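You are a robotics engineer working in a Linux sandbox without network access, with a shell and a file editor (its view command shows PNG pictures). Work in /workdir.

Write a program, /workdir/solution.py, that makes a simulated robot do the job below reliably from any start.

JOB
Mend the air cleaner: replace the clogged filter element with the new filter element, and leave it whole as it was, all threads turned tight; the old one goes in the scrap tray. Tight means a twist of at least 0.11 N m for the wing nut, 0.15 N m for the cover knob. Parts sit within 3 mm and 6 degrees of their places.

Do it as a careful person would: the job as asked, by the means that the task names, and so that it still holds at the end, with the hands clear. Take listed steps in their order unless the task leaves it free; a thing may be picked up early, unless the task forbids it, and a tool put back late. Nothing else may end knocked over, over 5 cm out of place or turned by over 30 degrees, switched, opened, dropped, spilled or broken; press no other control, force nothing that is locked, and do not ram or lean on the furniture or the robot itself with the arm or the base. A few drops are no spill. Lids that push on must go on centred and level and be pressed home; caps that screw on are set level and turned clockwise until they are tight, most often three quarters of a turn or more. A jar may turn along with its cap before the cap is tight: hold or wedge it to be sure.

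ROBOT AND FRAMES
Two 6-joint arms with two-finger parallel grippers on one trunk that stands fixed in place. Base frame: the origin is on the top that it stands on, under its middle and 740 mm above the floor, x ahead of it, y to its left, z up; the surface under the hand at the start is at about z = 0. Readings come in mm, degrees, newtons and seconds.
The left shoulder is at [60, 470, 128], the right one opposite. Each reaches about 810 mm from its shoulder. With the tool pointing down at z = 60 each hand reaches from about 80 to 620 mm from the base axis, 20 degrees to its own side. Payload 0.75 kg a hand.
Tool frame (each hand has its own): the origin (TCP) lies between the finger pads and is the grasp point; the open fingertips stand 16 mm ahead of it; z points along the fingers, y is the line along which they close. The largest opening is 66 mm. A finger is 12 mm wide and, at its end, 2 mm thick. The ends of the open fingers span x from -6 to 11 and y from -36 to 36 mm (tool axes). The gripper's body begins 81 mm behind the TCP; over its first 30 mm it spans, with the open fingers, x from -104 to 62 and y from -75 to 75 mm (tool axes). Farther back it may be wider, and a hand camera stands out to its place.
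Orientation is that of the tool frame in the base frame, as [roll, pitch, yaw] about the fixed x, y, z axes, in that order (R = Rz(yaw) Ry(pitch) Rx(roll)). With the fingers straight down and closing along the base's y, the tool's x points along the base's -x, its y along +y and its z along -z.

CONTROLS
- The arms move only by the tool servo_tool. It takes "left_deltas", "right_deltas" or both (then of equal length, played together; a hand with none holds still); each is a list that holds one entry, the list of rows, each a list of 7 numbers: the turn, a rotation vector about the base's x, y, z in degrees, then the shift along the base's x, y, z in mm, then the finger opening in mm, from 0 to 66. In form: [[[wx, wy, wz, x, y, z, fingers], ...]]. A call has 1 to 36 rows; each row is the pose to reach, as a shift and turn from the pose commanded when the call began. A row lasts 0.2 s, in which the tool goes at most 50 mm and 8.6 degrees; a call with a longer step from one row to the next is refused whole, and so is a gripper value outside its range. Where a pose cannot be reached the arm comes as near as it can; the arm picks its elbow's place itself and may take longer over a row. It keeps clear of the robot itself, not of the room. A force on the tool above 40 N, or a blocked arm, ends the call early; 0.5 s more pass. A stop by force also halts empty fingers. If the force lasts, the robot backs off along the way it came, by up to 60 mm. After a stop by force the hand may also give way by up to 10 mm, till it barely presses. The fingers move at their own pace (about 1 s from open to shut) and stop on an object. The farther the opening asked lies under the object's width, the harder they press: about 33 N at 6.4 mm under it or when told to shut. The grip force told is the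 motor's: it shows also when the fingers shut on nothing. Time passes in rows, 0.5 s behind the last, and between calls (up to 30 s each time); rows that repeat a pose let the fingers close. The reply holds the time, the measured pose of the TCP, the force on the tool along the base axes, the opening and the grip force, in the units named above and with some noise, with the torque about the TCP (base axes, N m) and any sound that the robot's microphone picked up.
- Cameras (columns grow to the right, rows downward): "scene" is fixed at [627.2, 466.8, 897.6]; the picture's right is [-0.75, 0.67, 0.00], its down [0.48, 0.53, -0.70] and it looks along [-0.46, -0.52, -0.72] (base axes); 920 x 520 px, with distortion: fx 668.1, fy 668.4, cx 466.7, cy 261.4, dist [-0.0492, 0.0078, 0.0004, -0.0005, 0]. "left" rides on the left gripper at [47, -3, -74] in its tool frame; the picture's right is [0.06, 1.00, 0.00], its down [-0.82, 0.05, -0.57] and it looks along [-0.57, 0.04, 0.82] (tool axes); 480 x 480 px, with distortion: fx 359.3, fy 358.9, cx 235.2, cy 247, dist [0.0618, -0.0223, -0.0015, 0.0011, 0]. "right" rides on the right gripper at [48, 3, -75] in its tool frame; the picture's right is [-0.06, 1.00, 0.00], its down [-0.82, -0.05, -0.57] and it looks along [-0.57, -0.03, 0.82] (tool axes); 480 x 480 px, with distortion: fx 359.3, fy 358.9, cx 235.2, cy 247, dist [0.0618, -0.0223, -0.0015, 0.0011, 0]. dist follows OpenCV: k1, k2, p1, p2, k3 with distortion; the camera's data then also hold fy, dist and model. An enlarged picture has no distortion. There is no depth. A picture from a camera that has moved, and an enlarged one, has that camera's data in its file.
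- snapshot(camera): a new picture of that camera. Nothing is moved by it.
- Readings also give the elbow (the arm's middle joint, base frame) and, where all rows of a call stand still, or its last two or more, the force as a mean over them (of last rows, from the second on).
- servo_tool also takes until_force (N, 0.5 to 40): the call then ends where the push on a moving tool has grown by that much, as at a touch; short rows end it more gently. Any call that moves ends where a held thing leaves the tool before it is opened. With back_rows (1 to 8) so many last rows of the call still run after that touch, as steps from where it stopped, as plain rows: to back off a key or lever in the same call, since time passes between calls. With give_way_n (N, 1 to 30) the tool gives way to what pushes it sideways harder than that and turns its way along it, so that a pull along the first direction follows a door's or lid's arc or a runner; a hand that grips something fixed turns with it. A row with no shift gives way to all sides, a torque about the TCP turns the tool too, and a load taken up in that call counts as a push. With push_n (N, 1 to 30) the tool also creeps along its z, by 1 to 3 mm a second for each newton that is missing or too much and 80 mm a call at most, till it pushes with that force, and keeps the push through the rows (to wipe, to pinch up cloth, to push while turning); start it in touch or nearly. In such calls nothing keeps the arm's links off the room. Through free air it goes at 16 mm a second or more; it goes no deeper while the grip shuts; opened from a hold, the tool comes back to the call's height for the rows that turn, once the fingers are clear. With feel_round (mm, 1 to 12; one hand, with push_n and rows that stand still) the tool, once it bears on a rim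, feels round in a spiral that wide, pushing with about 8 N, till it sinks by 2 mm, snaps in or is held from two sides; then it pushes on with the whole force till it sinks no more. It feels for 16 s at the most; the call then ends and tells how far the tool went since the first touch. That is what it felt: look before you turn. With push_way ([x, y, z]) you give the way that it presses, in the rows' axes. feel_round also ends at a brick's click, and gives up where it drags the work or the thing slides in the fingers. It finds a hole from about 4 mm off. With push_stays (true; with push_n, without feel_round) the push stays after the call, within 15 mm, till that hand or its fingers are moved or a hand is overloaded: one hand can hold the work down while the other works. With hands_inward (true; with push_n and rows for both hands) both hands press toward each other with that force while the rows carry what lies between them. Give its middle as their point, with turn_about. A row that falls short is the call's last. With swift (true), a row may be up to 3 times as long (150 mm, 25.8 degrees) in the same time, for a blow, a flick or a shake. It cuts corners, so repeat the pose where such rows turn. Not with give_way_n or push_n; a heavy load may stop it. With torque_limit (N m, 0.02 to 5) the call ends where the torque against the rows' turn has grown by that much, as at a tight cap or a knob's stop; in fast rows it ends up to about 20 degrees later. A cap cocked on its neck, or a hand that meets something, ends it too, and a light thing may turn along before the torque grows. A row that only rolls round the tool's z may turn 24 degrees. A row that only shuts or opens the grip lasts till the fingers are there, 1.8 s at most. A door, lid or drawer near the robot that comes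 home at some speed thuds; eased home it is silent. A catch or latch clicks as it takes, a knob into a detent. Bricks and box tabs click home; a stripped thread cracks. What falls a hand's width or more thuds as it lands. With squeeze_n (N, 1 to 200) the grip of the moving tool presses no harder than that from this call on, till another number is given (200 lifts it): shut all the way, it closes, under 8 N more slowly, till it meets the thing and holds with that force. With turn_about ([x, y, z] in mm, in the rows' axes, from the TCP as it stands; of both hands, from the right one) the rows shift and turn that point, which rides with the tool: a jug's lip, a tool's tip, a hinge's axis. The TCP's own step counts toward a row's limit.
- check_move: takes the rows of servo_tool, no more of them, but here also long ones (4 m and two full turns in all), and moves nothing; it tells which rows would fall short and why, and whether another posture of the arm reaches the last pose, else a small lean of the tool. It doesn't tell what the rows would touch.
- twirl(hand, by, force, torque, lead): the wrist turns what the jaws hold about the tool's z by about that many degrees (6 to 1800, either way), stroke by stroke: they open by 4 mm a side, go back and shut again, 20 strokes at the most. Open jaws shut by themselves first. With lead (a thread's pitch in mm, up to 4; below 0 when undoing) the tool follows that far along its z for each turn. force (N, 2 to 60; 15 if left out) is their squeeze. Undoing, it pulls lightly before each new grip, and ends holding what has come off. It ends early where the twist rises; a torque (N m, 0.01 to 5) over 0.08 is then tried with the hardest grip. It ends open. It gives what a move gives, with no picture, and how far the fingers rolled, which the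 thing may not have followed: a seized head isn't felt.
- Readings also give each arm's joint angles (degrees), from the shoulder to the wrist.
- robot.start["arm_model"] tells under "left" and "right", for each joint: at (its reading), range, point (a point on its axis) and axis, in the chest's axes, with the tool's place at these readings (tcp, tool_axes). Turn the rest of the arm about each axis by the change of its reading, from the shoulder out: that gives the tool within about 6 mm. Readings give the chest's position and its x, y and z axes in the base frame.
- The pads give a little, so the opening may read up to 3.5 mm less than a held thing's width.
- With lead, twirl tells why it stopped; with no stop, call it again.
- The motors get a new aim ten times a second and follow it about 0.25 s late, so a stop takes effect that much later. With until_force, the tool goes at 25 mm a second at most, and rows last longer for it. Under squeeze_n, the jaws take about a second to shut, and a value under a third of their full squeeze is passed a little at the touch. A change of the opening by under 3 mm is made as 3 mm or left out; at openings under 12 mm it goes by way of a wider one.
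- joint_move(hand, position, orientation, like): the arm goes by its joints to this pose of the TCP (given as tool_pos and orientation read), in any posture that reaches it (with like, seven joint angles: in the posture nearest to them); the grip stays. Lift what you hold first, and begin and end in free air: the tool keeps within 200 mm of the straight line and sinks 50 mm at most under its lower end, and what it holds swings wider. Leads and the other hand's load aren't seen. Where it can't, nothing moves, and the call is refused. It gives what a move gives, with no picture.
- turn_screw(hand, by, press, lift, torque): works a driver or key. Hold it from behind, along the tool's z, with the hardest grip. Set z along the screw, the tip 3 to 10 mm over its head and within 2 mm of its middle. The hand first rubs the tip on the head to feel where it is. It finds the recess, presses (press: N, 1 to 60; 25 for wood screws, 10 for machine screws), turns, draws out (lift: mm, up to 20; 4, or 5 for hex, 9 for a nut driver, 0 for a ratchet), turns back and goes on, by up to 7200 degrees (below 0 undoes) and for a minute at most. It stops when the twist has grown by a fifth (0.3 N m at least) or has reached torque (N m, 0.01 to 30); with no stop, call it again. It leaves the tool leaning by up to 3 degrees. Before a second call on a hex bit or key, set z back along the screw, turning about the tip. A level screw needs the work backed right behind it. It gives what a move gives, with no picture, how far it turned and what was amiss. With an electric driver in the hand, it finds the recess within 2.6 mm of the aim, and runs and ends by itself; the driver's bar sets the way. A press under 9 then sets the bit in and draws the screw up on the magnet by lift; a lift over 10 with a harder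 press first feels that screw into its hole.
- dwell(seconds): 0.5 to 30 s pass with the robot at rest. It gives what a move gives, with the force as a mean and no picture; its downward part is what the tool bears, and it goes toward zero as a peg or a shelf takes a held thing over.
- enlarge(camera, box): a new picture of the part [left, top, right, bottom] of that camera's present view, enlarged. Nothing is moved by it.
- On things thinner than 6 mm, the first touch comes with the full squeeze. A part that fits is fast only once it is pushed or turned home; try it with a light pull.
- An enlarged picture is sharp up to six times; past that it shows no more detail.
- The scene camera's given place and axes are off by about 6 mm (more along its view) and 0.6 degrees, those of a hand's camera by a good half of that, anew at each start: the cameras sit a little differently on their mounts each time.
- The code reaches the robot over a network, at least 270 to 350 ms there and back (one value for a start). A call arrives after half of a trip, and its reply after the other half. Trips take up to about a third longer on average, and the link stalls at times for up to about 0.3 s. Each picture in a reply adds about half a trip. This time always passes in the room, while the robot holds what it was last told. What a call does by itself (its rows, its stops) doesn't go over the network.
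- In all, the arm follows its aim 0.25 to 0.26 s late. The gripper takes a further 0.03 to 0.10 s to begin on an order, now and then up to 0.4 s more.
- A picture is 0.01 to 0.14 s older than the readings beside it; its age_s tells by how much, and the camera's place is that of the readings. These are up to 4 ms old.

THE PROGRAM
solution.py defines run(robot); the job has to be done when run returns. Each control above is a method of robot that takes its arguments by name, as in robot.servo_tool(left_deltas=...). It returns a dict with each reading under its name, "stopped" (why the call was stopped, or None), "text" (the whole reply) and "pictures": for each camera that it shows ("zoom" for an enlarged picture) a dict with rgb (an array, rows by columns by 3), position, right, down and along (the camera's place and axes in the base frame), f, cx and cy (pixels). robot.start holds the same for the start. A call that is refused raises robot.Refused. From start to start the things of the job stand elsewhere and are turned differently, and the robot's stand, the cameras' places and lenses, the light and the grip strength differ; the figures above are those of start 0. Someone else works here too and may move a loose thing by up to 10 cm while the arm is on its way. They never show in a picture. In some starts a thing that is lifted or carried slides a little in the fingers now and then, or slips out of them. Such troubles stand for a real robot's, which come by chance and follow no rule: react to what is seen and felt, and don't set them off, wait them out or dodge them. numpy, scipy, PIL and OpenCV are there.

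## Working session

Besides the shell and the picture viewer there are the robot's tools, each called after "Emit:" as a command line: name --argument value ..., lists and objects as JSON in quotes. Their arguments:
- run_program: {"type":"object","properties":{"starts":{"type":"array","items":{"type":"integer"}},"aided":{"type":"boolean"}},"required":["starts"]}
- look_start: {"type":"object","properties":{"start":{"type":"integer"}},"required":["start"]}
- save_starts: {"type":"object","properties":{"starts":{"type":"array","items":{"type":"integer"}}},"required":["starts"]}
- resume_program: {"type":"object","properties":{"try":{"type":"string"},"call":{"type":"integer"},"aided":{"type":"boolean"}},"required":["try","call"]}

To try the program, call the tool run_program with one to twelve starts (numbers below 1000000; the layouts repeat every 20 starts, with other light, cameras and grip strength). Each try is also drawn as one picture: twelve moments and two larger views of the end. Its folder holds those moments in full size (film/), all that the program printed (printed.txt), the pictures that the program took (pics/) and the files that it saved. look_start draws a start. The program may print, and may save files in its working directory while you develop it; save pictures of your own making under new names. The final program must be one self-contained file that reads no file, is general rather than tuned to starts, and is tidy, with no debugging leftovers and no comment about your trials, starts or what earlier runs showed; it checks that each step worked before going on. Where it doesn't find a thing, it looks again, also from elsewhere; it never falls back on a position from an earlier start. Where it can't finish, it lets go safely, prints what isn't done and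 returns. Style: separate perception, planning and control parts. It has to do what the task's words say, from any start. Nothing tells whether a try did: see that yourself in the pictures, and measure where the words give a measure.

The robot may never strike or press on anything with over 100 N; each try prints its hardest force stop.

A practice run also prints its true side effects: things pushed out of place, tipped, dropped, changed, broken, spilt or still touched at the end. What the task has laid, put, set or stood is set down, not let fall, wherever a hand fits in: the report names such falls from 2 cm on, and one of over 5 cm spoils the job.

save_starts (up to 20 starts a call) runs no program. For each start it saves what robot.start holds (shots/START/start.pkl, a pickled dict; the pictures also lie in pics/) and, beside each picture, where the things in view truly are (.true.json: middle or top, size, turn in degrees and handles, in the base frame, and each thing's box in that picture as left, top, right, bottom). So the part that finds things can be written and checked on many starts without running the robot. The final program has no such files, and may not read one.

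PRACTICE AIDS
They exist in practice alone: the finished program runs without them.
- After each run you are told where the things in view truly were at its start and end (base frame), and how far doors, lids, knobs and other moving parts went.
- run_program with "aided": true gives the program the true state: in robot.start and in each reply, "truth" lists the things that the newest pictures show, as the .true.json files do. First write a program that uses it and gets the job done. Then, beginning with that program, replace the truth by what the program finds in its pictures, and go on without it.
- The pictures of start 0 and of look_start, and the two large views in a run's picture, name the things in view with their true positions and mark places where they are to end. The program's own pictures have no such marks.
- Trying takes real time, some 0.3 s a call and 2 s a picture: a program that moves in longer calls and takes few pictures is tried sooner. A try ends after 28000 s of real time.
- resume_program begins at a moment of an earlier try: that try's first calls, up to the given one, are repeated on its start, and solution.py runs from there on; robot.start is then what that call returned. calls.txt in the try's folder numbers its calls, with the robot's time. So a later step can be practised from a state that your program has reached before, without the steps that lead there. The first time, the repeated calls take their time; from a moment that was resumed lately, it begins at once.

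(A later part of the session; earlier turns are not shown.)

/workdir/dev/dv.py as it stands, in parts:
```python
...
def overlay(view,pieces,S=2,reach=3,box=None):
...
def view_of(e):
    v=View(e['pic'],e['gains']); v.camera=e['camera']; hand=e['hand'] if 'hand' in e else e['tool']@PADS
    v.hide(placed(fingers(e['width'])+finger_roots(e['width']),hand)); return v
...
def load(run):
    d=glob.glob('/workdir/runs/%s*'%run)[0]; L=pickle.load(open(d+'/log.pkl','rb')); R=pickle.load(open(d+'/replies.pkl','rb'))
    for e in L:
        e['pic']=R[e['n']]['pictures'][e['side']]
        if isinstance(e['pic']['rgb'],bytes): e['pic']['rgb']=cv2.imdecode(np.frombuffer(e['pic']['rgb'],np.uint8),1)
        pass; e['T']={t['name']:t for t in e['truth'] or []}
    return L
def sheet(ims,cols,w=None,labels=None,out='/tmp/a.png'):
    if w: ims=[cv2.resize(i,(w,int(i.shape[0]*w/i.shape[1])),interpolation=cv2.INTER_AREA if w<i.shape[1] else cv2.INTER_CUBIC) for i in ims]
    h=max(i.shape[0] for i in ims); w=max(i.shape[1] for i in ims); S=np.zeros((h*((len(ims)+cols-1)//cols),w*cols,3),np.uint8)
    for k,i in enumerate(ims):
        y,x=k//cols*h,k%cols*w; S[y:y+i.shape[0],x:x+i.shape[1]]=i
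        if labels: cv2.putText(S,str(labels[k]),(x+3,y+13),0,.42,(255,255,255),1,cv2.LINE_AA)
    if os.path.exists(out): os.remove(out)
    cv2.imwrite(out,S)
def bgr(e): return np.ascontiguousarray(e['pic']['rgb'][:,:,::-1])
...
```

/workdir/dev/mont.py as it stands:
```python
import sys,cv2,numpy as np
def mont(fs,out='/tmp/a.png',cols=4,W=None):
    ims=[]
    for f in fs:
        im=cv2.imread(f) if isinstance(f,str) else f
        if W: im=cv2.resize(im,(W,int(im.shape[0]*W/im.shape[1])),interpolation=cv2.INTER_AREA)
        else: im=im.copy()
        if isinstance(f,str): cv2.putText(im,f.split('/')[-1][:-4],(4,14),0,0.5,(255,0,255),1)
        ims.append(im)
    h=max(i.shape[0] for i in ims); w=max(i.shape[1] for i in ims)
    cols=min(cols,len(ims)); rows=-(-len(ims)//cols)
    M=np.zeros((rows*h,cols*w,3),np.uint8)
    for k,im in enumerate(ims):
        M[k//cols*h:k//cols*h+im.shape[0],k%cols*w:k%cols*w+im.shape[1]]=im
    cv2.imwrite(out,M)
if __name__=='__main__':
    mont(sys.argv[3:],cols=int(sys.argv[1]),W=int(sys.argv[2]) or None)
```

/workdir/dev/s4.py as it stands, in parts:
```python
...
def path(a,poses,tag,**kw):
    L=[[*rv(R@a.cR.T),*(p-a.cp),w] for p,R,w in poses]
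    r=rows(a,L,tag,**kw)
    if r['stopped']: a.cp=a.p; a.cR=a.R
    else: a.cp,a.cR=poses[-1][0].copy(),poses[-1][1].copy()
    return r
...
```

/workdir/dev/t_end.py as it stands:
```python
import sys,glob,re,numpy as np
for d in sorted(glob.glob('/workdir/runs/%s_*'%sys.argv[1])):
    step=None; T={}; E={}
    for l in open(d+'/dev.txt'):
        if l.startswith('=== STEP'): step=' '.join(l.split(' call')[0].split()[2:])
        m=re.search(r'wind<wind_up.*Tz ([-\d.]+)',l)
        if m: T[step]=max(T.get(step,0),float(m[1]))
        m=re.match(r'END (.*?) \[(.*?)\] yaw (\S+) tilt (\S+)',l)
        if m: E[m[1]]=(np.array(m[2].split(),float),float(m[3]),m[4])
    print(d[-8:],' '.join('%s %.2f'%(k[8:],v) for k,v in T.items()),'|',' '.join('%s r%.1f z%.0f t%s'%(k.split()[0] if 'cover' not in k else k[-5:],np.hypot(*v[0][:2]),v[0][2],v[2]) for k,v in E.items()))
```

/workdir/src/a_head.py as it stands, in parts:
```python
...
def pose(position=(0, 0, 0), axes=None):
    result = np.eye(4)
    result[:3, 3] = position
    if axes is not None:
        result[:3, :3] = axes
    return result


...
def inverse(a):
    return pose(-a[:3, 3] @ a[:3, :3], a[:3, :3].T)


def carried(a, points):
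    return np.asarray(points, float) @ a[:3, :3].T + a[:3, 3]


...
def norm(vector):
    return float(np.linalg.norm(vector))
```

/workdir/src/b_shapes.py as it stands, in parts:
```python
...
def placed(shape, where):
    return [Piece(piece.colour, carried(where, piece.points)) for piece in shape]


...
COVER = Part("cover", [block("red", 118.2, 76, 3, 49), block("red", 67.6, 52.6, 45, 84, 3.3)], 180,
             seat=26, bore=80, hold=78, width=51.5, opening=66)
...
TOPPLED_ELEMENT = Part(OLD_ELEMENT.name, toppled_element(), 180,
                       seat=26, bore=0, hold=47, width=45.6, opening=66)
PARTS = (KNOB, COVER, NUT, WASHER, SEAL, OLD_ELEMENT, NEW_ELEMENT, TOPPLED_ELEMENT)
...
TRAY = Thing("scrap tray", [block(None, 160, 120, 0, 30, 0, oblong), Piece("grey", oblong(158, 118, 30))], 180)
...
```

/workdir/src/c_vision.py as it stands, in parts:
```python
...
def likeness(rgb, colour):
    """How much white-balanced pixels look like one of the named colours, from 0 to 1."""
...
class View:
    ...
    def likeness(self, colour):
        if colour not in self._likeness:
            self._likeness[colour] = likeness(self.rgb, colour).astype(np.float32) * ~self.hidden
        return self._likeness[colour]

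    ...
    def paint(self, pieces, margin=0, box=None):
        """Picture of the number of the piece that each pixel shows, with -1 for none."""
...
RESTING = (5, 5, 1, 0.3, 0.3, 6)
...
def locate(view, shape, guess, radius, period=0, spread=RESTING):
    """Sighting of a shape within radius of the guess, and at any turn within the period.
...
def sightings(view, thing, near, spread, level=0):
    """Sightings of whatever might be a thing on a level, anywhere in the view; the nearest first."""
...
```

```bash
cd /workdir; cp -r src old/src_054; grep -E '!!!|^(DONE|FAILED)' runs/054_*/dev.txt | cut -c1-170; python dev/t_end.py 054
```

```text
runs/054_start503/dev.txt:!!! SURPRISE checked<remove<do_next_step<att view 213 cells 13 at [402.69 106.15] near [330. 150. 0.]
runs/054_start503/dev.txt:!!! SURPRISE checked<remove<do_next_step<att view 213 cells 13 at [402.69 106.15] near [330. 150. 0.]
runs/054_start503/dev.txt:!!! SURPRISE checked<remove<do_next_step<att view 548 cells 25 at [379.2 -36.2] near [290. -20. 0.]
runs/054_start503/dev.txt:!!! SURPRISE checked<remove<do_next_step<att view 548 cells 25 at [379.2 -36.2] near [290. -20. 0.]
runs/054_start503/dev.txt:!!! SURPRISE checked<fetch<scrap<do_next_step view 1157 cells 1 at [370. 10.] near [290.08 -19.75 0.13]
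runs/054_start503/dev.txt:!!! SURPRISE checked<fetch<scrap<do_next_step view 1157 cells 1 at [370. 10.] near [290.08 -19.75 0.13]
runs/054_start503/dev.txt:!!! SURPRISE checked<fetch<scrap<do_next_step view 1160 cells 3 at [371.67 15. ] near [290.08 -19.75 0.13]
runs/054_start503/dev.txt:!!! SURPRISE checked<fetch<scrap<do_next_step view 1160 cells 3 at [371.67 15. ] near [290.08 -19.75 0.13]
runs/054_start503/dev.txt:DONE 1751.6
runs/054_start520/dev.txt:DONE 1676.6
runs/054_start521/dev.txt:DONE 1776.3
runs/054_start523/dev.txt:!!! SURPRISE checked<remove<do_next_step<att view 204 cells 19 at [400. 166.32] near [320. 190. 0.]
runs/054_start523/dev.txt:!!! SURPRISE checked<remove<do_next_step<att view 204 cells 19 at [400. 166.32] near [320. 190. 0.]
runs/054_start523/dev.txt:!!! TROUBLE play<play<glide<lift_off the cover left the fingers
runs/054_start523/dev.txt:!!! SURPRISE checked<remove<do_next_step<att view 637 cells 37 at [367.3 -2.84] near [280. 10. 0.]
runs/054_start523/dev.txt:!!! SURPRISE checked<remove<do_next_step<att view 637 cells 37 at [367.3 -2.84] near [280. 10. 0.]
runs/054_start523/dev.txt:!!! SURPRISE checked<remove<do_next_step<att view 640 cells 4 at [386.25 -16.25] near [280. -10. 0.]
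runs/054_start523/dev.txt:!!! SURPRISE checked<remove<do_next_step<att view 640 cells 4 at [386.25 -16.25] near [280. -10. 0.]
runs/054_start523/dev.txt:!!! TROUBLE see_on_bench<pick<fetch<install the wing nut is not where it was
runs/054_start523/dev.txt:!!! SURPRISE checked<fetch<install<do_next_step view 1127 cells 8 at [388.12 113.75] near [320.46 190.81 2.33]
runs/054_start523/dev.txt:!!! SURPRISE checked<fetch<install<do_next_step view 1127 cells 8 at [388.12 113.75] near [320.46 190.81 2.33]
runs/054_start523/dev.txt:!!! SURPRISE checked<fetch<scrap<do_next_step view 1327 cells 16 at [364.69 35. ] near [283.66 -10.52 0.47]
runs/054_start523/dev.txt:!!! SURPRISE checked<fetch<scrap<do_next_step view 1327 cells 16 at [364.69 35. ] near [283.66 -10.52 0.47]
runs/054_start523/dev.txt:!!! SURPRISE checked<fetch<scrap<do_next_step view 1330 cells 1 at [365. 60.] near [283.66 -10.52 0.47]
runs/054_start523/dev.txt:!!! SURPRISE checked<fetch<scrap<do_next_step view 1330 cells 1 at [365. 60.] near [283.66 -10.52 0.47]
runs/054_start523/dev.txt:!!! SURPRISE checked<fetch<scrap<do_next_step view 1333 cells 1 at [360. 45.] near [283.66 -10.52 0.47]
runs/054_start523/dev.txt:!!! SURPRISE checked<fetch<scrap<do_next_step view 1333 cells 1 at [360. 45.] near [283.66 -10.52 0.47]
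runs/054_start523/dev.txt:DONE 2004.3
runs/054_start526/dev.txt:!!! SURPRISE checked<remove<do_next_step<att view 205 cells 221 at [-15.36 186.74] near [ 60. 180. 0.]
runs/054_start526/dev.txt:!!! SURPRISE checked<remove<do_next_step<att view 205 cells 221 at [-15.36 186.74] near [ 60. 180. 0.]
runs/054_start526/dev.txt:!!! SURPRISE checked<remove<do_next_step<att view 553 cells 132 at [375.8 -12.2] near [340. 0. 0.]
runs/054_start526/dev.txt:!!! SURPRISE checked<remove<do_next_step<att view 553 cells 132 at [375.8 -12.2] near [340. 0. 0.]
runs/054_start526/dev.txt:!!! SURPRISE checked<remove<do_next_step<att view 556 cells 9 at [292.78 -73.33] near [340. -10. 0.]
runs/054_start526/dev.txt:!!! SURPRISE checked<remove<do_next_step<att view 556 cells 9 at [292.78 -73.33] near [340. -10. 0.]
runs/054_start526/dev.txt:!!! SURPRISE checked<remove<do_next_step<att view 559 cells 25 at [275.4 -52. ] near [340. -10. 0.]
runs/054_start526/dev.txt:!!! SURPRISE checked<remove<do_next_step<att view 559 cells 25 at [275.4 -52. ] near [340. -10. 0.]
runs/054_start526/dev.txt:!!! SURPRISE checked<fetch<install<do_next_step view 611 cells 15 at [425. 185.] near [330.92 220.02 1.07]
runs/054_start526/dev.txt:!!! SURPRISE checked<fetch<install<do_next_step view 611 cells 15 at [425. 185.] near [330.92 220.02 1.07]
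runs/054_start526/dev.txt:!!! TROUBLE see_on_bench<pick<fetch<install the sealing washer is not where it was
runs/054_start526/dev.txt:!!! SURPRISE checked<fetch<install<do_next_step view 1012 cells 196 at [-10.41 195.97] near [ 60.09 181.94 0.85]
runs/054_start526/dev.txt:!!! SURPRISE checked<fetch<install<do_next_step view 1012 cells 196 at [-10.41 195.97] near [ 60.09 181.94 0.85]
runs/054_start526/dev.txt:DONE 1816.4
runs/054_start529/dev.txt:!!! SURPRISE checked<fetch<install<do_next_step view 702 cells 2 at [430. 92.5] near [310.42 99.08 -1.66]
runs/054_start529/dev.txt:!!! SURPRISE checked<fetch<install<do_next_step view 702 cells 2 at [430. 92.5] near [310.42 99.08 -1.66]
runs/054_start529/dev.txt:DONE 1740.0
runs/054_start532/dev.txt:!!! SURPRISE checked<remove<do_next_step<att view 542 cells 15 at [474. -8.] near [360. -10. 0.]
runs/054_start532/dev.txt:!!! SURPRISE checked<remove<do_next_step<att view 542 cells 15 at [474. -8.] near [360. -10. 0.]
runs/054_start532/dev.txt:!!! SURPRISE checked<fetch<install<do_next_step view 985 cells 27 at [467.59 115.74] near [360.69 118.33 -0.05]
runs/054_start532/dev.txt:!!! SURPRISE checked<fetch<install<do_next_step view 985 cells 27 at [467.59 115.74] near [360.69 118.33 -0.05]
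runs/054_start532/dev.txt:!!! SURPRISE checked<fetch<scrap<do_next_step view 1154 cells 8 at [470.62 14.38] near [359.85 -10.72 0.46]
runs/054_start532/dev.txt:!!! SURPRISE checked<fetch<scrap<do_next_step view 1154 cells 8 at [470.62 14.38] near [359.85 -10.72 0.46]
runs/054_start532/dev.txt:!!! SURPRISE checked<fetch<scrap<do_next_step view 1157 cells 1 at [470. -15.] near [359.85 -10.72 0.46]
runs/054_start532/dev.txt:!!! SURPRISE checked<fetch<scrap<do_next_step view 1157 cells 1 at [470. -15.] near [359.85 -10.72 0.46]
runs/054_start532/dev.txt:DONE 1686.8
runs/054_start533/dev.txt:!!! SURPRISE checked<remove<do_next_step<att view 551 cells 16 at [348.44 22.5 ] near [260. 0. 0.]
runs/054_start533/dev.txt:!!! SURPRISE checked<remove<do_next_step<att view 551 cells 16 at [348.44 22.5 ] near [260. 0. 0.]
runs/054_start533/dev.txt:!!! SURPRISE checked<fetch<scrap<do_next_step view 1165 cells 2 at [352.5 -7.5] near [259.53 -0.3 -0.69]
runs/054_start533/dev.txt:!!! SURPRISE checked<fetch<scrap<do_next_step view 1165 cells 2 at [352.5 -7.5] near [259.53 -0.3 -0.69]
runs/054_start533/dev.txt:DONE 1762.3
runs/054_start535/dev.txt:!!! SURPRISE checked<park<remove<do_next_step view 447 cells 11 at [456.82 147.27] near [350. 110. 0.]
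runs/054_start535/dev.txt:!!! SURPRISE checked<park<remove<do_next_step view 447 cells 11 at [456.82 147.27] near [350. 110. 0.]
runs/054_start535/dev.txt:!!! SURPRISE checked<remove<do_next_step<att view 554 cells 11 at [460. -30.] near [350. -10. 0.]
runs/054_start535/dev.txt:!!! SURPRISE checked<remove<do_next_step<att view 554 cells 11 at [460. -30.] near [350. -10. 0.]
runs/054_start535/dev.txt:!!! SURPRISE checked<fetch<install<do_next_step view 807 cells 30 at [457.33 94.83] near [348.07 107.72 0.05]
runs/054_start535/dev.txt:!!! SURPRISE checked<fetch<install<do_next_step view 807 cells 30 at [457.33 94.83] near [348.07 107.72 0.05]
runs/054_start535/dev.txt:!!! SURPRISE checked<fetch<scrap<do_next_step view 1233 cells 10 at [459. 22.5] near [349.06 -8.03 0.59]
runs/054_start535/dev.txt:!!! SURPRISE checked<fetch<scrap<do_next_step view 1233 cells 10 at [459. 22.5] near [349.06 -8.03 0.59]
runs/054_start535/dev.txt:DONE 1841.9
runs/054_start537/dev.txt:!!! SURPRISE checked<fetch<install<do_next_step view 608 cells 5 at [425. 215.] near [315.73 250.92 0.56]
runs/054_start537/dev.txt:!!! SURPRISE checked<fetch<install<do_next_step view 608 cells 5 at [425. 215.] near [315.73 250.92 0.56]
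runs/054_start537/dev.txt:DONE 1790.9
runs/054_start538/dev.txt:!!! TROUBLE see_on_bench<pick<fetch<scrap the clogged filter element is not where it was
runs/054_start538/dev.txt:DONE 1991.1
runs/054_start543/dev.txt:!!! SURPRISE checked<remove<do_next_step<att view 217 cells 15 at [404.33 155.67] near [330. 190. 0.]
runs/054_start543/dev.txt:!!! SURPRISE checked<remove<do_next_step<att view 217 cells 15 at [404.33 155.67] near [330. 190. 0.]
runs/054_start543/dev.txt:!!! SURPRISE checked<remove<do_next_step<att view 220 cells 9 at [437.78 267.78] near [330. 300. 0.]
runs/054_start543/dev.txt:!!! SURPRISE checked<remove<do_next_step<att view 220 cells 9 at [437.78 267.78] near [330. 300. 0.]
runs/054_start543/dev.txt:!!! SURPRISE checked<remove<do_next_step<att view 554 cells 27 at [370.74 -0.74] near [290. 40. 0.]
runs/054_start543/dev.txt:!!! SURPRISE checked<remove<do_next_step<att view 554 cells 27 at [370.74 -0.74] near [290. 40. 0.]
runs/054_start543/dev.txt:!!! TROUBLE play<play<travel<fly the clogged filter element left the fingers
runs/054_start543/dev.txt:!!! SURPRISE checked<fetch<install<do_next_step view 653 cells 31 at [110.65 181.45] near [212.09 218.07 0.44]
runs/054_start543/dev.txt:!!! SURPRISE checked<fetch<install<do_next_step view 653 cells 31 at [110.65 181.45] near [212.09 218.07 0.44]
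runs/054_start543/dev.txt:!!! SURPRISE checked<fetch<install<do_next_step view 755 cells 13 at [116.92 170.38] near [ 98.91 261.77 0.06]
runs/054_start543/dev.txt:!!! SURPRISE checked<fetch<install<do_next_step view 755 cells 13 at [116.92 170.38] near [ 98.91 261.77 0.06]
runs/054_start543/dev.txt:!!! SURPRISE checked<fetch<install<do_next_step view 810 cells 4 at [128.75 183.75] near [ 41.21 164.59 -0.01]
runs/054_start543/dev.txt:!!! SURPRISE checked<fetch<install<do_next_step view 810 cells 4 at [128.75 183.75] near [ 41.21 164.59 -0.01]
runs/054_start543/dev.txt:!!! SURPRISE checked<fetch<install<do_next_step view 1016 cells 2 at [450. 307.5] near [331.38 299.79 0.07]
runs/054_start543/dev.txt:!!! SURPRISE checked<fetch<install<do_next_step view 1016 cells 2 at [450. 307.5] near [331.38 299.79 0.07]
runs/054_start543/dev.txt:!!! SURPRISE checked<fetch<install<do_next_step view 1019 cells 1 at [450. 315.] near [331.38 299.79 0.07]
runs/054_start543/dev.txt:!!! SURPRISE checked<fetch<install<do_next_step view 1019 cells 1 at [450. 315.] near [331.38 299.79 0.07]
runs/054_start543/dev.txt:!!! SURPRISE checked<fetch<install<do_next_step view 1022 cells 1 at [425. 230.] near [331.38 299.79 0.07]
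runs/054_start543/dev.txt:!!! SURPRISE checked<fetch<install<do_next_step view 1022 cells 1 at [425. 230.] near [331.38 299.79 0.07]
runs/054_start543/dev.txt:!!! SURPRISE checked<fetch<install<do_next_step view 1063 cells 649 at [581.93 41.29] near [609.29 20.56 0.15]
runs/054_start543/dev.txt:!!! SURPRISE checked<fetch<install<do_next_step view 1063 cells 649 at [581.93 41.29] near [609.29 20.56 0.15]
runs/054_start543/dev.txt:!!! SURPRISE checked<fetch<install<do_next_step view 1066 cells 1 at [600. -10.] near [609.29 20.56 0.15]
runs/054_start543/dev.txt:!!! SURPRISE checked<fetch<install<do_next_step view 1066 cells 1 at [600. -10.] near [609.29 20.56 0.15]
runs/054_start543/dev.txt:!!! SURPRISE checked<fetch<install<do_next_step view 1069 cells 2 at [595. 35.] near [609.29 20.56 0.15]
runs/054_start543/dev.txt:!!! SURPRISE checked<fetch<install<do_next_step view 1069 cells 2 at [595. 35.] near [609.29 20.56 0.15]
runs/054_start543/dev.txt:!!! TROUBLE move_to_room<fetch<install<do_next_step neither hand can take the cover knob where it lies
runs/054_start543/dev.txt:!!! SURPRISE checked<fetch<scrap<do_next_step view 1253 cells 2 at [367.5 -15. ] near [291.43 40.33 0.28]
runs/054_start543/dev.txt:!!! SURPRISE checked<fetch<scrap<do_next_step view 1253 cells 2 at [367.5 -15. ] near [291.43 40.33 0.28]
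runs/054_start543/dev.txt:!!! SURPRISE checked<fetch<scrap<do_next_step view 1256 cells 3 at [355. -10.] near [291.43 40.33 0.28]
runs/054_start543/dev.txt:!!! SURPRISE checked<fetch<scrap<do_next_step view 1256 cells 3 at [355. -10.] near [291.43 40.33 0.28]
runs/054_start543/dev.txt:!!! SURPRISE checked<fetch<scrap<do_next_step view 1259 cells 1 at [385. 95.] near [291.43 40.33 0.28]
runs/054_start543/dev.txt:!!! SURPRISE checked<fetch<scrap<do_next_step view 1259 cells 1 at [385. 95.] near [291.43 40.33 0.28]
runs/054_start543/dev.txt:DONE 1919.5
start503 wing nut 0.36 cover knob 0.37 | new r1.0 z49 t0 foam r0.0 z43 t0 sealing r0.0 z76 t0 wide r0.0 z82 t0 wing r0.0 z93 t0 cover r1.0 z68 t0  knob r0.0 z121 t0
start520 wing nut 0.31 cover knob 0.39 | new r0.0 z49 t0 foam r1.0 z43 t0 sealing r1.0 z76 t0 wide r1.0 z82 t0 wing r0.0 z93 t0 cover r0.0 z68 t0  knob r0.0 z121 t0
start521 wing nut 0.39 cover knob 0.35 | new r1.0 z49 t0 foam r1.0 z43 t0 sealing r1.0 z76 t0 wide r0.0 z82 t0 wing r0.0 z93 t0 cover r1.0 z68 t0  knob r0.0 z121 t0
start523 wing nut 0.34 cover knob 0.36 | new r1.4 z49 t0 foam r1.0 z43 t0 sealing r1.0 z76 t0 wide r1.0 z82 t0 wing r0.0 z93 t0 cover r0.0 z68 t0  knob r0.0 z121 t0
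start526 wing nut 0.32 cover knob 0.38 | new r1.0 z49 t0 foam r0.0 z43 t0 sealing r1.0 z76 t0 wide r1.0 z82 t0 wing r0.0 z93 t0 cover r1.0 z68 t0  knob r0.0 z121 t0
start529 wing nut 0.34 cover knob 0.38 | new r1.0 z49 t0 foam r0.0 z43 t0 sealing r1.0 z76 t0 wide r1.0 z82 t0 wing r0.0 z93 t0 cover r0.0 z68 t0  knob r0.0 z121 t0
start532 wing nut 0.31 cover knob 0.48 | new r1.0 z49 t0 foam r0.0 z43 t0 sealing r1.0 z76 t0 wide r1.0 z82 t0 wing r0.0 z93 t0 cover r1.0 z68 t0  knob r0.0 z121 t0
start533 wing nut 0.35 cover knob 0.37 | new r1.4 z49 t0 foam r0.0 z43 t0 sealing r1.0 z76 t0 wide r1.4 z82 t0 wing r0.0 z93 t0 cover r1.0 z68 t0  knob r0.0 z121 t0
start535 wing nut 0.32 cover knob 0.45 | new r1.0 z49 t0 foam r1.0 z43 t0 sealing r1.0 z76 t0 wide r1.0 z82 t0 wing r0.0 z93 t0 cover r0.0 z68 t0  knob r0.0 z121 t0
start537 wing nut 0.33 cover knob 0.35 | new r1.0 z49 t0 foam r1.0 z43 t0 sealing r0.0 z76 t0 wide r1.0 z82 t0 wing r0.0 z93 t0 cover r1.0 z68 t0  knob r0.0 z121 t0
start538 wing nut 0.33 cover knob 0.46 | new r1.0 z49 t0 foam r1.4 z43 t0 sealing r1.0 z76 t0 wide r1.0 z82 t0 wing r0.0 z93 t0 cover r0.0 z68 t0  knob r0.0 z121 t0
start543 wing nut 0.35 cover knob 0.40 | new r1.0 z49 t0 foam r0.0 z43 t0 sealing r1.0 z76 t0 wide r0.0 z82 t0 wing r0.0 z93 t0 cover r1.0 z68 t0  knob r0.0 z121 t0
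```

```bash
cd /workdir && grep -n -A45 'clogged filter element left the fingers' runs/054_start543/dev.txt | cut -c1-210; grep -n 'leaflet' runs/054_start543/dev.txt | head -3; python - <<'E'
import sys; sys.path.insert(0,'/workdir/dev')
from dv import *
L=load('054_start543'); last=None
for e in L:
    t=e['T'].get('leaflet')
    if t and (t['centre'],t['yaw'])!=last: print(e['n'],e['by'],t['centre'],t['yaw']); last=(t['centre'],t['yaw'])
E
```

```text
543:!!! TROUBLE play<play<travel<fly the clogged filter element left the fingers
544-589 t872 l relax<release<free_hand [289.8 40.8 108.2] h-89 tl0.2 lag [-1.2 -0.3 -0.1] F [ 2 -3 -5] Tz 0.0 w 0.0  
545-590 t873 l grip<release<free_hand [289.7 40.8 108.7] h-89 tl0.3 lag [-1.2 -0.3 -0.1] F [ 2 -5 -3] Tz -0.01 w 16.0  
546-591 t876 l travel<fly<view_from [182.4 23. 135.3] h-89 tl0.8 lag [ 0. 0.6 -0.5] F [0 0 3] Tz -0.04 w 66.0  
547-592 t877 l ANCHOR moved [-0.6 2.1 -6.1 0.5 0.1 -0. ] adrift False lag [ 0.01 -0.12 -0.31 0.11 0.1 0.17]
548-SEE clogged filter element sight_on_stud<seek_on_stud c0.09 s0.00 v0.00 [181.6 24.9 26. ] moved [0. 0. 0. 0. 0. 0.] 
549-SEE clogged filter element sight_on_stud<seek_on_stud c0.09 s0.00 v0.00 [181.6 24.9 26. ] moved [0. 0. 0. 0. 0. 0.] 
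550-SEE clogged filter element sight_on_stud<seek_on_stud c0.08 s0.00 v0.00 [181.6 24.9 32. ] moved [0. 0. 0. 0. 0. 0.] 
551-SEE clogged filter element sight_on_stud<seek_on_stud c0.08 s0.00 v0.00 [181.6 24.9 38. ] moved [0. 0. 0. 0. 0. 0.] 
552-SEE clogged filter element sight_on_stud<seek_on_stud c0.07 s0.00 v0.00 [181.6 24.9 44. ] moved [0. 0. 0. 0. 0. 0.] 
553-SEE clogged filter element sight_on_stud<seek_on_stud c0.07 s0.00 v0.00 [181.6 24.9 50. ] moved [0. 0. 0. 0. 0. 0.] 
554-SEE clogged filter element sight_on_stud<seek_on_stud c0.06 s0.00 v0.00 [181.6 24.9 56. ] moved [0. 0. 0. 0. 0. 0.] 
555-SEE clogged filter element sight_on_stud<seek_on_stud c0.05 s0.00 v0.00 [181.6 24.9 62. ] moved [0. 0. 0. 0. 0. 0.] 
556-SEE clogged filter element sight_on_stud<seek_on_stud c0.05 s0.00 v0.00 [181.6 24.9 68. ] moved [0. 0. 0. 0. 0. 0.] 
557-SEE clogged filter element sight_on_stud<seek_on_stud c0.05 s0.00 v0.00 [181.6 24.9 74. ] moved [0. 0. 0. 0. 0. 0.] 
558-595 t882 l travel<fly<view_from [180.8 25.2 130.5] h-49 tl0.4 lag [ 0.1 -0.4 0.1] F [ 0 -1 4] Tz -0.03 w 66.0  
559-SEE clogged filter element sight_on_stud<seek_on_stud c0.04 s0.00 v0.00 [181.6 24.9 26. ] moved [0. 0. 0. 0. 0. 0.] 
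560-SEE clogged filter element sight_on_stud<seek_on_stud c0.04 s0.00 v0.00 [181.6 24.9 26. ] moved [0. 0. 0. 0. 0. 0.] 
561-SEE clogged filter element sight_on_stud<seek_on_stud c0.04 s0.00 v0.00 [181.6 24.9 32. ] moved [0. 0. 0. 0. 0. 0.] 
562-SEE clogged filter element sight_on_stud<seek_on_stud c0.04 s0.00 v0.00 [181.6 24.9 38. ] moved [0. 0. 0. 0. 0. 0.] 
563-SEE clogged filter element sight_on_stud<seek_on_stud c0.03 s0.00 v0.00 [181.6 24.9 44. ] moved [0. 0. 0. 0. 0. 0.] 
564-SEE clogged filter element sight_on_stud<seek_on_stud c0.03 s0.00 v0.00 [181.6 24.9 50. ] moved [0. 0. 0. 0. 0. 0.] 
565-SEE clogged filter element sight_on_stud<seek_on_stud c0.03 s0.00 v0.00 [181.6 24.9 56. ] moved [0. 0. 0. 0. 0. 0.] 
566-SEE clogged filter element sight_on_stud<seek_on_stud c0.02 s0.00 v0.00 [181.6 24.9 62. ] moved [0. 0. 0. 0. 0. 0.] 
567-SEE clogged filter element sight_on_stud<seek_on_stud c0.02 s0.00 v0.00 [181.6 24.9 68. ] moved [0. 0. 0. 0. 0. 0.] 
568-SEE clogged filter element sight_on_stud<seek_on_stud c-0.01 s0.00 v0.00 [181.6 24.9 74. ] moved [0. 0. 0. 0. 0. 0.] 
569-598 t886 l travel<fly<view_from [261. 98.8 220.5] h-62 tl0.3 lag [-1.7 -0.7 0.2] F [ 1 -2 -5] Tz 0.03 w 66.0  
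570-SEE cover knob sightings<find c0.85 s0.84 v0.43 [565.6 -56.4 0.1] moved [ -2.2 12.3 0.1 0. 0. -14.4] ERR [ 452.7 -250.4 0.1] yaw -13.9 tilt 0.0/0
571-SEE scrap tray sightings<find c0.99 s0.64 v0.85 [ 305.7 -243.2 0. ] moved [ 3.1 -16.3 0. -0.1 -0.1 -0. ] ERR [-0.2 0. 0. ] yaw -0.1 tilt 0.1/0
572-601 t892 l travel<fly<view_from [223.1 32.8 219.1] h8 tl0.1 lag [ 0. -1.5 0.5] F [-4 12 -5] Tz -0.04 w 66.0  
573-SEE clogged filter element sightings<find c0.96 s0.62 v1.00 [291.1 38.6 -0.1] moved [ 7.4 0.3 -0.1 0. 0. -0.2] ERR [ 0.8 -1. -0.1] yaw -0.2 tilt 0.0/0
574-SEE cover knob sightings<find c0.88 s0.88 v1.00 [609.3 20.6 0.2] moved [-10.2 0.6 0.2 0. 0. 2.9] ERR [ 497.6 -174.1 0.2] yaw 3.3 tilt 0.0/0
575-604 t900 l travel<fly<view_from [333.8 89.1 222.7] h-132 tl0.5 lag [-0.3 -0.6 -0.1] F [-3 5 0] Tz -0.01 w 66.0  
576-SEE clogged filter element sightings<find c0.97 s0.87 v1.00 [290.9 38.1 -0.2] moved [-1.1 -5.6 -0.2 -0. 0. -0.7] ERR [ 0.5 -1.6 -0.2] yaw -0.7 tilt 0.0/0
577-SEE scrap tray sightings<find c0.96 s0.80 v0.43 [ 305.3 -243.4 0.1] moved [ 32.9 -23.7 0.1 -0.1 0. 0.1] ERR [-0.5 -0.2 0.1] yaw -0.0 tilt 0.1/0
578-607 t908 l travel<fly<view_from [173.8 390.5 299.5] h-120 tl0.4 lag [-0.2 -0.2 0.3] F [ 3 -3 5] Tz 0.03 w 66.0  
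579-SEE sealing washer sightings<find c0.62 s0.89 v1.00 [211.9 306.8 -0.2] moved [-0.3 -0.1 -0.2 0. 0. 0.1] ERR [ 0.8 -1.7 -0.2] yaw 0.0 tilt 0.0/0
580-SEE new filter element sightings<find c0.96 s1.00 v0.68 [211.9 217.3 0.2] moved [ 5.2 -5.2 0.2 -0. 0. 0.9] ERR [ 0.4 -0.1 0.2] yaw 0.2 tilt 0.0/0
581-SEE cover sightings<find c0.96 s0.98 v0.48 [331.5 299.1 0.1] moved [ 12.7 -11.8 0.1 -0. 0. 0.9] ERR [-0.7 -0.2 0.1] yaw 0.6 tilt 0.0/0
582-610 t913 l travel<fly<view_from [193.8 389.5 299.3] h-85 tl0.3 lag [ 0.1 -0.9 -0. ] F [-4 2 -5] Tz 0.01 w 66.0  
583-SEE sealing washer sightings<find c0.66 s0.86 v1.00 [212.1 307.5 -0.1] moved [-0.1 -0.1 -0.1 0. -0. 0.4] ERR [ 1. -0.9 -0.1] yaw 0.0 tilt 0.0/0
584-SEE new filter element sightings<find c0.96 s1.00 v1.00 [212.1 218.1 0.4] moved [-0.9 -2.9 0.4 -0.1 -0. 1. ] ERR [0.6 0.7 0.4] yaw 0.4 tilt 0.1/0
585-SEE cover sightings<find c0.95 s1.00 v0.79 [331.4 299.8 0.1] moved [ 10.1 -19. 0.1 -0.1 0. 0.9] ERR [-0.8 0.5 0.1] yaw 0.6 tilt 0.1/0
586-SEE scrap tray sightings<find c0.96 s0.81 v1.00 [ 307.3 -244.7 -0. ] moved [ 0.7 -14.3 -0. -0.3 -0.1 0.2] ERR [ 1.4 -1.5 -0. ] yaw 0.1 tilt 0.4/0
587-613 t918 l travel<fly<view_from [343.8 379.6 298.8] h-90 tl0.1 lag [-0.1 -1. -0. ] F [-7 2 -5] Tz -0.01 w 66.0  
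588-SEE wide washer sightings<find c0.85 s1.00 v0.54 [ 98.3 253. 0. ] moved [-8. 0. 0. 0. 0. 0.] ERR [-1.7 -2.6 0. ] yaw 0.0 tilt 0.0/0
11 view_from<lookouts<first_views [503.0, 149.0, 133.0] -108.0
1078 view_from<view_of<views_around [504.0, 149.0, 133.0] -108.0
```

```bash
cd /workdir && awk '/^1058 /,/^1100 /' runs/054_start543/dev.txt | grep -v 'sight_on_stud' | cut -c1-200 | head -50; python - <<'E'
import sys; sys.path.insert(0,'/workdir/dev')
from dv import *
L=load('054_start543'); E=[e for e in L if e['n'] in (600,603,1063,1066,1069,1078)]
sheet([bgr(e) for e in E],3,labels=[(e['n'],e['by']) for e in E])
E
```

```text
1058 t1546 l travel<fly<view_from [181.5 24.9 138.6] h-89 tl0.2 lag [-1.9 -1. 0.4] F [ 1 -4 -5] Tz 0.02 w 66.0  
END new filter element [ 0. -1. 49.] yaw -90.0 tilt 0
END foam sleeve [ 0. 0. 43.] yaw -90.0 tilt 0
END sealing washer [-0. 1. 76.] yaw -105.0 tilt 0
END wide washer [ 0. 0. 82.] yaw -82.0 tilt 0
END air cleaner cover [ 0. -1. 68.] yaw -89.0 tilt 0
END wing nut [ 0. 0. 93.] yaw 78.0 tilt 0
=== STEP install cover knob call 1060 t 1546.9
1061 t1551 l travel<fly<view_from [467.8 141.4 221.5] h-39 tl0.2 lag [ 0.3 -1.7 0.6] F [-12 9 -6] Tz 0.02 w 66.0  
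!!! SURPRISE checked<fetch<install<do_next_step view 1063 cells 649 at [581.93 41.29] near [609.29 20.56 0.15]
!!! SURPRISE checked<fetch<install<do_next_step view 1063 cells 649 at [581.93 41.29] near [609.29 20.56 0.15]
1064 t1554 l travel<fly<view_from [467.1 138. 217.8] h-39 tl0.2 lag [-0.5 -0.8 -0. ] F [-12 9 -7] Tz 0.01 w 66.0  
!!! SURPRISE checked<fetch<install<do_next_step view 1066 cells 1 at [600. -10.] near [609.29 20.56 0.15]
!!! SURPRISE checked<fetch<install<do_next_step view 1066 cells 1 at [600. -10.] near [609.29 20.56 0.15]
1067 t1557 l travel<fly<view_from [466.5 139.1 218.9] h-40 tl0.2 lag [-1.8 -1. 0.4] F [ 18 -14 6] Tz -0.02 w 66.0  
!!! SURPRISE checked<fetch<install<do_next_step view 1069 cells 2 at [595. 35.] near [609.29 20.56 0.15]
!!! SURPRISE checked<fetch<install<do_next_step view 1069 cells 2 at [595. 35.] near [609.29 20.56 0.15]
!!! TROUBLE move_to_room<fetch<install<do_next_step neither hand can take the cover knob where it lies
1070 t1561 l travel<fly<view_from [466.3 137.2 211.8] h-40 tl0.7 lag [-0.1 -2.9 1.3] F [10 -8 4] Tz 0.01 w 66.0  
1073 t1566 l travel<fly<view_from [434.9 103.8 221.7] h31 tl0.3 lag [-1.5 -1.1 0.5] F [ 14 -13 6] Tz -0.03 w 66.0  
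1076 t1573 l travel<fly<view_from [493.8 174.8 222.4] h-109 tl0.3 lag [-1.7 -0.4 -0. ] F [ 16 -12 8] Tz 0.06 w 65.8  
1079 t1579 l travel<fly<view_from [173.7 388.5 301.5] h-120 tl0.3 lag [-0.6 0.4 -0.1] F [ 4 -2 4] Tz 0.0 w 66.0  
SEE scrap tray sightings<find c0.74 s0.62 v0.48 [ 111.4 -399.5 -0.2] moved [ 21.1 -15.9 -0.2 -0. 0. 61.6] ERR [-196.9 -153.3 -0.2] yaw 61.7 tilt 0.0/0
SEE cover knob sightings<find c0.82 s1.00 v1.00 [110.3 185.2 0.1] moved [ 1.1 4.3 0.1 0. -0. -2.5] ERR [ 1.3 -1.6 0.1] yaw 0.8 tilt 0.0/0
1082 t1584 l travel<fly<view_from [193.3 389.6 299.5] h-85 tl0.3 lag [ 0.2 -0.9 -0.1] F [-4 1 -4] Tz 0.05 w 66.0  
SEE clogged filter element sightings<find c0.92 s0.89 v1.00 [291.4 40.3 0.3] moved [ 3.7 -15. 0.3 -0.1 -0. -0.1] ERR [1.1 0.7 0.3] yaw 0.2 tilt 0.1/0
SEE scrap tray sightings<find c0.95 s0.92 v1.00 [ 307.1 -242.7 0.2] moved [ 0.2 -12.3 0.2 -0.5 -0.1 0. ] ERR [1.2 0.5 0.2] yaw 0.1 tilt 0.5/0
1085 t1588 l travel<fly<view_from [ 99.1 250.6 221.4] h-81 tl0.2 lag [ 0.1 -0.7 -0.6] F [-1 4 -3] Tz 0.02 w 66.0  
1088 t1592 l travel<fly<approach [109.8 186.8 83.2] h-44 tl0.3 lag [ 0.4 -0.4 -0.2] F [0 0 4] Tz -0.02 w 56.9  
1089 t1593 l hover<approach<pick [109.6 187. 74.2] h-44 tl0.0 lag [ 0.4 -0.4 -0. ] F [0 0 4] Tz -0.04 w 56.9  
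1090 t1594 l hover<approach<pick [109.8 186.3 67.2] h-44 tl0.0 lag [ 0.2 -0.3 -0.1] F [ 0 -1 4] Tz -0.09 w 56.9  
1091 t1596 l hover<approach<pick [109.6 186.5 60.5] h-44 tl0.1 lag [ 0.2 -0.3 -0.1] F [0 0 5] Tz -0.02 w 56.9  
SEE cover knob see_on_bench<pick c0.92 s1.00 v1.00 [109. 189.2 -1. ] moved [-1.3 4.1 -1.1 -0. -0. -0.4] ERR [ 0.1 2.5 -1. ] yaw 0.4 tilt 0.0/0
1094 t1598 l glide<pick<fetch [109.5 190.1 52. ] h-44 tl0.1 lag [ 0.2 -0.1 -0.3] F [0 0 5] Tz -0.05 w 56.9  
1095 t1600 l glide<pick<fetch [109.2 190.5 44.4] h-44 tl0.2 lag [ 0.4 -0.2 -0.3] F [1 0 5] Tz -0.07 w 56.9  
1096 t1600 l glide<pick<fetch [109. 190.1 38.5] h-44 tl0.0 lag [ 0.3 -0.1 -0.4] F [0 0 5] Tz -0.04 w 56.9  
1097 t1602 l glide<pick<fetch [107.6 189.9 32.3] h-44 tl0.5 lag [ 0.1 -0.1 -0.5] F [ 0 -1 4] Tz -0.04 w 56.9  
1098 t1603 l glide<pick<fetch [109.7 189.6 26.1] h-44 tl0.1 lag [ 0.1 -0. -0.4] F [ 1 -1 3] Tz 0.01 w 56.9  
1099 t1604 l glide<settle<pick [108.5 190.5 23.4] h-44 tl0.2 lag [ 0.1 -0.4 -0. ] F [ 0 -3 4] Tz -0.06 w 56.9  
1100 t1605 l glide<settle<pick [108.9 189.6 21.9] h-44 tl0.3 lag [ 0.1 -0. -0.3] F [1 0 4] Tz 0.03 w 56.9  
```

View /tmp/a.png

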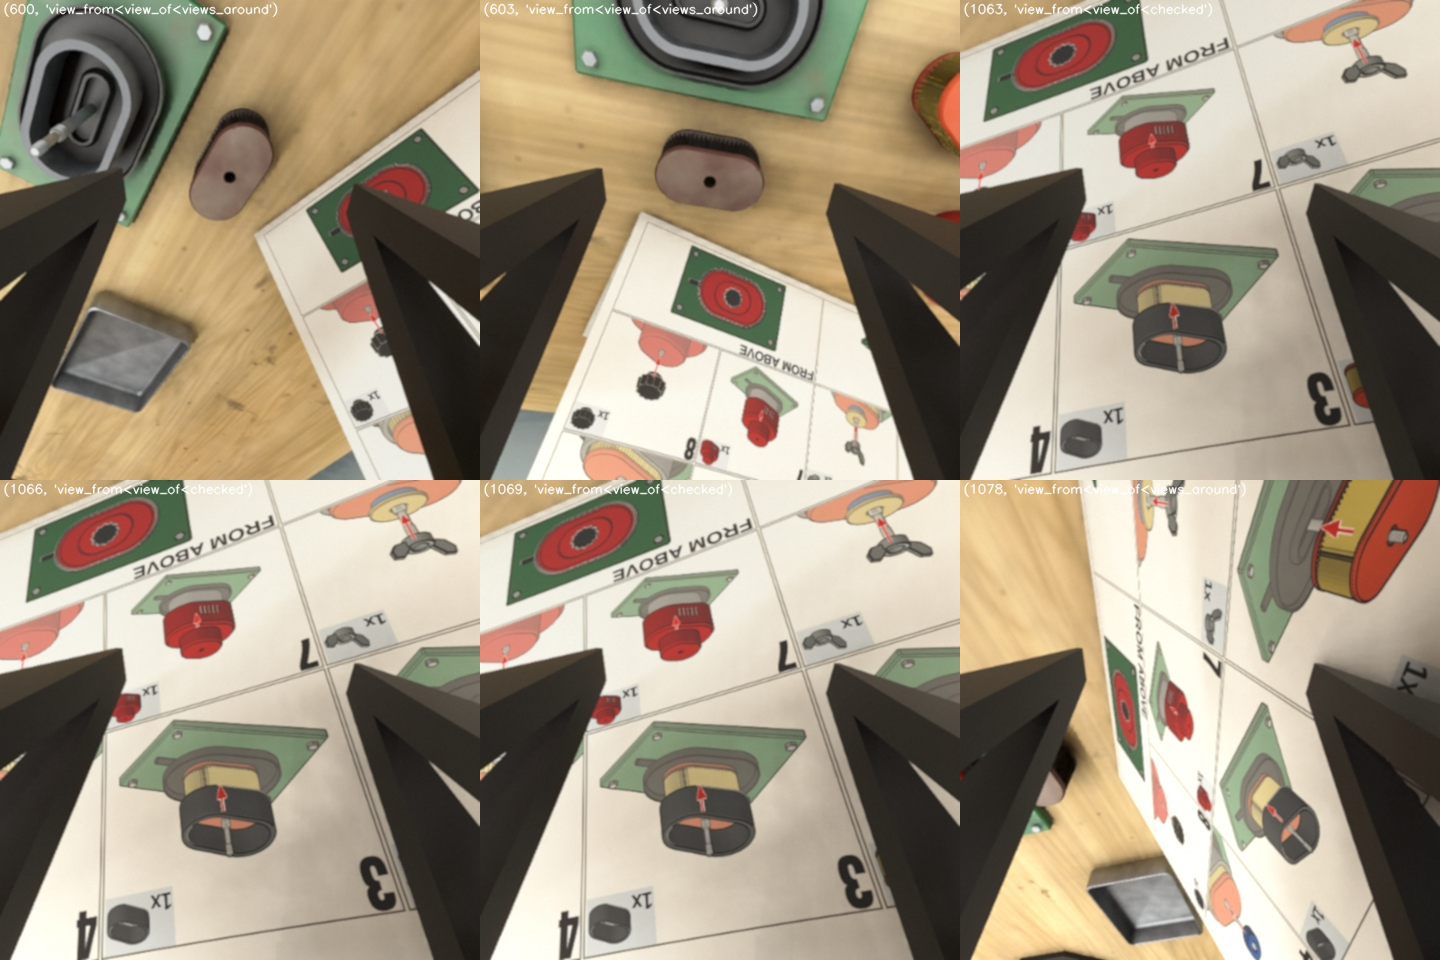

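```bash
cd /workdir && cat > dev/t_false.py <<'E'
import sys; sys.path.insert(0,'/workdir/dev')
from dv import *
cv2.setNumThreads(1)
out=[]
for run in sys.argv[2:]:
    L=load(run); K={}
    for e in L:
        K.update(e['T'])
        if not e['by'].startswith('view_from') or e['hand'][2,3]<200 or e['tag'] or e['n']<40: continue
        v=view_of(e)
        for th in (*PARTS,TRAY):
            for s in sightings(v,th,None,RESTING):
                if not(s.contrast>.6 and s.support>.6 and s.share>.5): continue
                t=K.get('air cleaner cover' if th is COVER else th.name); c=carried(inverse(e['frame']),s.pose[:3,3])
                err=norm(c[:2]-t['centre'][:2]) if t else 999; z=t['foot_top_z'][0] if t else -1
                P=placed(th.shape,s.pose); ring=(v.paint(P,10)>=0)&(v.paint(P,3)<0)&~v.hidden
                ok=s.contrast>.65 and s.support>.7 and s.share>(.6 if th is TRAY else .75)
                out.append((run,e['n'],th.name+('T' if th is TOPPLED_ELEMENT else ''),ok,err,z,s.contrast,s.support,s.share,v.likeness('wood')[ring].mean(),v.likeness('pale')[ring].mean(),c,s.pose))
pickle.dump(out,open(sys.argv[1],'wb'))
E
(timeout 560 python dev/t_false.py /tmp/f1.pkl 054_start543 054_start523 054_start526 054_start533 054_start535 054_start520 &
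timeout 560 python dev/t_false.py /tmp/f2.pkl 054_start503 054_start529 054_start532 054_start537 054_start538 054_start521; wait); ls -la /tmp/f?.pkl
```

```text
-rw-r--r-- 1 agent agent 121028 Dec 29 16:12 /tmp/f1.pkl
-rw-r--r-- 1 agent agent  75026 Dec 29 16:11 /tmp/f2.pkl
```

```bash
cd /workdir && python - <<'E'
import pickle,numpy as np
np.set_printoptions(precision=2,suppress=True,linewidth=200)
O=pickle.load(open('/tmp/f1.pkl','rb'))+pickle.load(open('/tmp/f2.pkl','rb'))
T=[o for o in O if o[4]<12 and o[5]<6 and o[3]]
for n in sorted({o[2] for o in T}):
    w=np.array([o[9] for o in T if o[2]==n]); print(n,len(w),'wood ring',np.percentile(w,[0,2,10,50]))
print('low true',[(o[0],o[1],o[2],o[5],round(o[9],2)) for o in T if o[9]<.35])
for o in O:
    if not(o[4]<12 and o[5]<6) and o[3]: print(o[0][4:],o[1],o[2],'err %.0f z %.0f c%.2f s%.2f v%.2f wood %.2f pale %.2f'%o[4:11],o[11][:2].round())
E
```

```text
clogged filter element 69 wood ring [0.   0.64 0.95 1.  ]
cover 29 wood ring [0.58 0.63 0.68 1.  ]
cover knob 82 wood ring [0.69 0.84 1.   1.  ]
new filter element 51 wood ring [0.76 0.81 0.96 1.  ]
scrap tray 106 wood ring [0.71 0.8  0.98 1.  ]
sealing washer 27 wood ring [1. 1. 1. 1.]
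wide washer 28 wood ring [0.81 0.82 0.83 1.  ]
wing nut 41 wood ring [1. 1. 1. 1.]
low true [('054_start521', 1255, 'clogged filter element', 4.0, np.float32(0.0))]
start543 217 cover knob err 552 z 0 c0.78 s0.85 v1.00 wood 0.00 pale 1.00 [ 550. -151.]
start543 603 cover knob err 527 z 0 c0.88 s0.85 v1.00 wood 0.00 pale 1.00 [608.   9.]
start523 1127 cover knob err 551 z 0 c0.81 s0.87 v1.00 wood 0.00 pale 1.00 [ 557. -155.]
start523 1130 cover knob err 555 z 0 c0.80 s0.78 v1.00 wood 0.00 pale 1.00 [ 560. -159.]
start526 685 scrap tray err 23 z 0 c0.93 s0.71 v0.81 wood 0.86 pale 0.09 [ 351. -177.]
start520 756 cover knob err 726 z 0 c0.74 s0.77 v0.79 wood 0.00 pale 1.00 [-276.  290.]
start503 1003 scrap tray err 14 z 0 c0.83 s0.72 v1.00 wood 0.80 pale 0.03 [ 302. -236.]
start529 956 scrap tray err 20 z 0 c0.93 s0.72 v0.66 wood 0.90 pale 0.07 [ 303. -230.]
```

```bash
cd /workdir && python - <<'E'
import sys; sys.path.insert(0,'/workdir/dev')
from dv import *
O=pickle.load(open('/tmp/f1.pkl','rb'))+pickle.load(open('/tmp/f2.pkl','rb'))
T=np.array([(o[4],o[7],o[8]) for o in O if o[2]=='scrap tray' and o[3]])
for lo,hi in ((.7,.75),(.75,.8),(.8,.9),(.9,1.1)):
    m=(T[:,1]>=lo)&(T[:,1]<hi); print(lo,m.sum(),np.sort(T[m,0])[-6:])
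ims=[];lab=[]
for o in O:
    if o[2]=='scrap tray' and o[3] and o[4]>12:
        e=[e for e in load(o[0]) if e['n']==o[1]][0]; v=view_of(e); ims.append(overlay(v,placed(TRAY.shape,o[12]),S=1)); lab.append((o[0],o[1]))
        s=locate(v,TRAY.shape,o[12],30,20); print(o[0],e['by'],carried(inverse(e['frame']),s.pose[:3,3]),s[1:],e['T']['scrap tray']['centre'])
L=load('054_start526')
for e in L:
    if e['n'] in (205,553,559):
        v=view_of(e); im=np.clip(v.rgb,0,255).astype(np.uint8)[:,:,::-1].copy(); m=(v.likeness('wood')<.5)&~v.hidden
        cs,_=cv2.findContours(m.astype(np.uint8),cv2.RETR_LIST,cv2.CHAIN_APPROX_NONE); cv2.drawContours(im,cs,-1,(255,0,255),1); ims.append(im); lab.append(e['n'])
sheet(ims,3,labels=lab)
E
```

```text
0.7 37 [ 7.9   8.54 11.35 14.31 20.18 23.02]
0.75 6 [ 1.56  1.68  1.75  3.43  4.58 10.23]
0.8 8 [ 2.13  2.15  2.43  3.22  5.3  10.48]
0.9 58 [5.22 5.38 6.28 6.74 7.1  8.22]
054_start526 view_from<view_of<views_around [ 351.02 -177.81   -0.23] (0.9380062941012627, 0.7023809523809523, 0.79) [350.0, -200.0, 15.0]
054_start503 view_from<view_of<checked [ 302.23 -237.02   -0.81] (0.8350631814727927, 0.7070707070707071, 0.99) [300.0, -250.0, 15.0]
054_start529 view_from<view_of<checked [ 302.44 -234.81    0.2 ] (0.933150674091889, 0.6351351351351351, 0.64) [300.0, -250.0, 15.0]
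```

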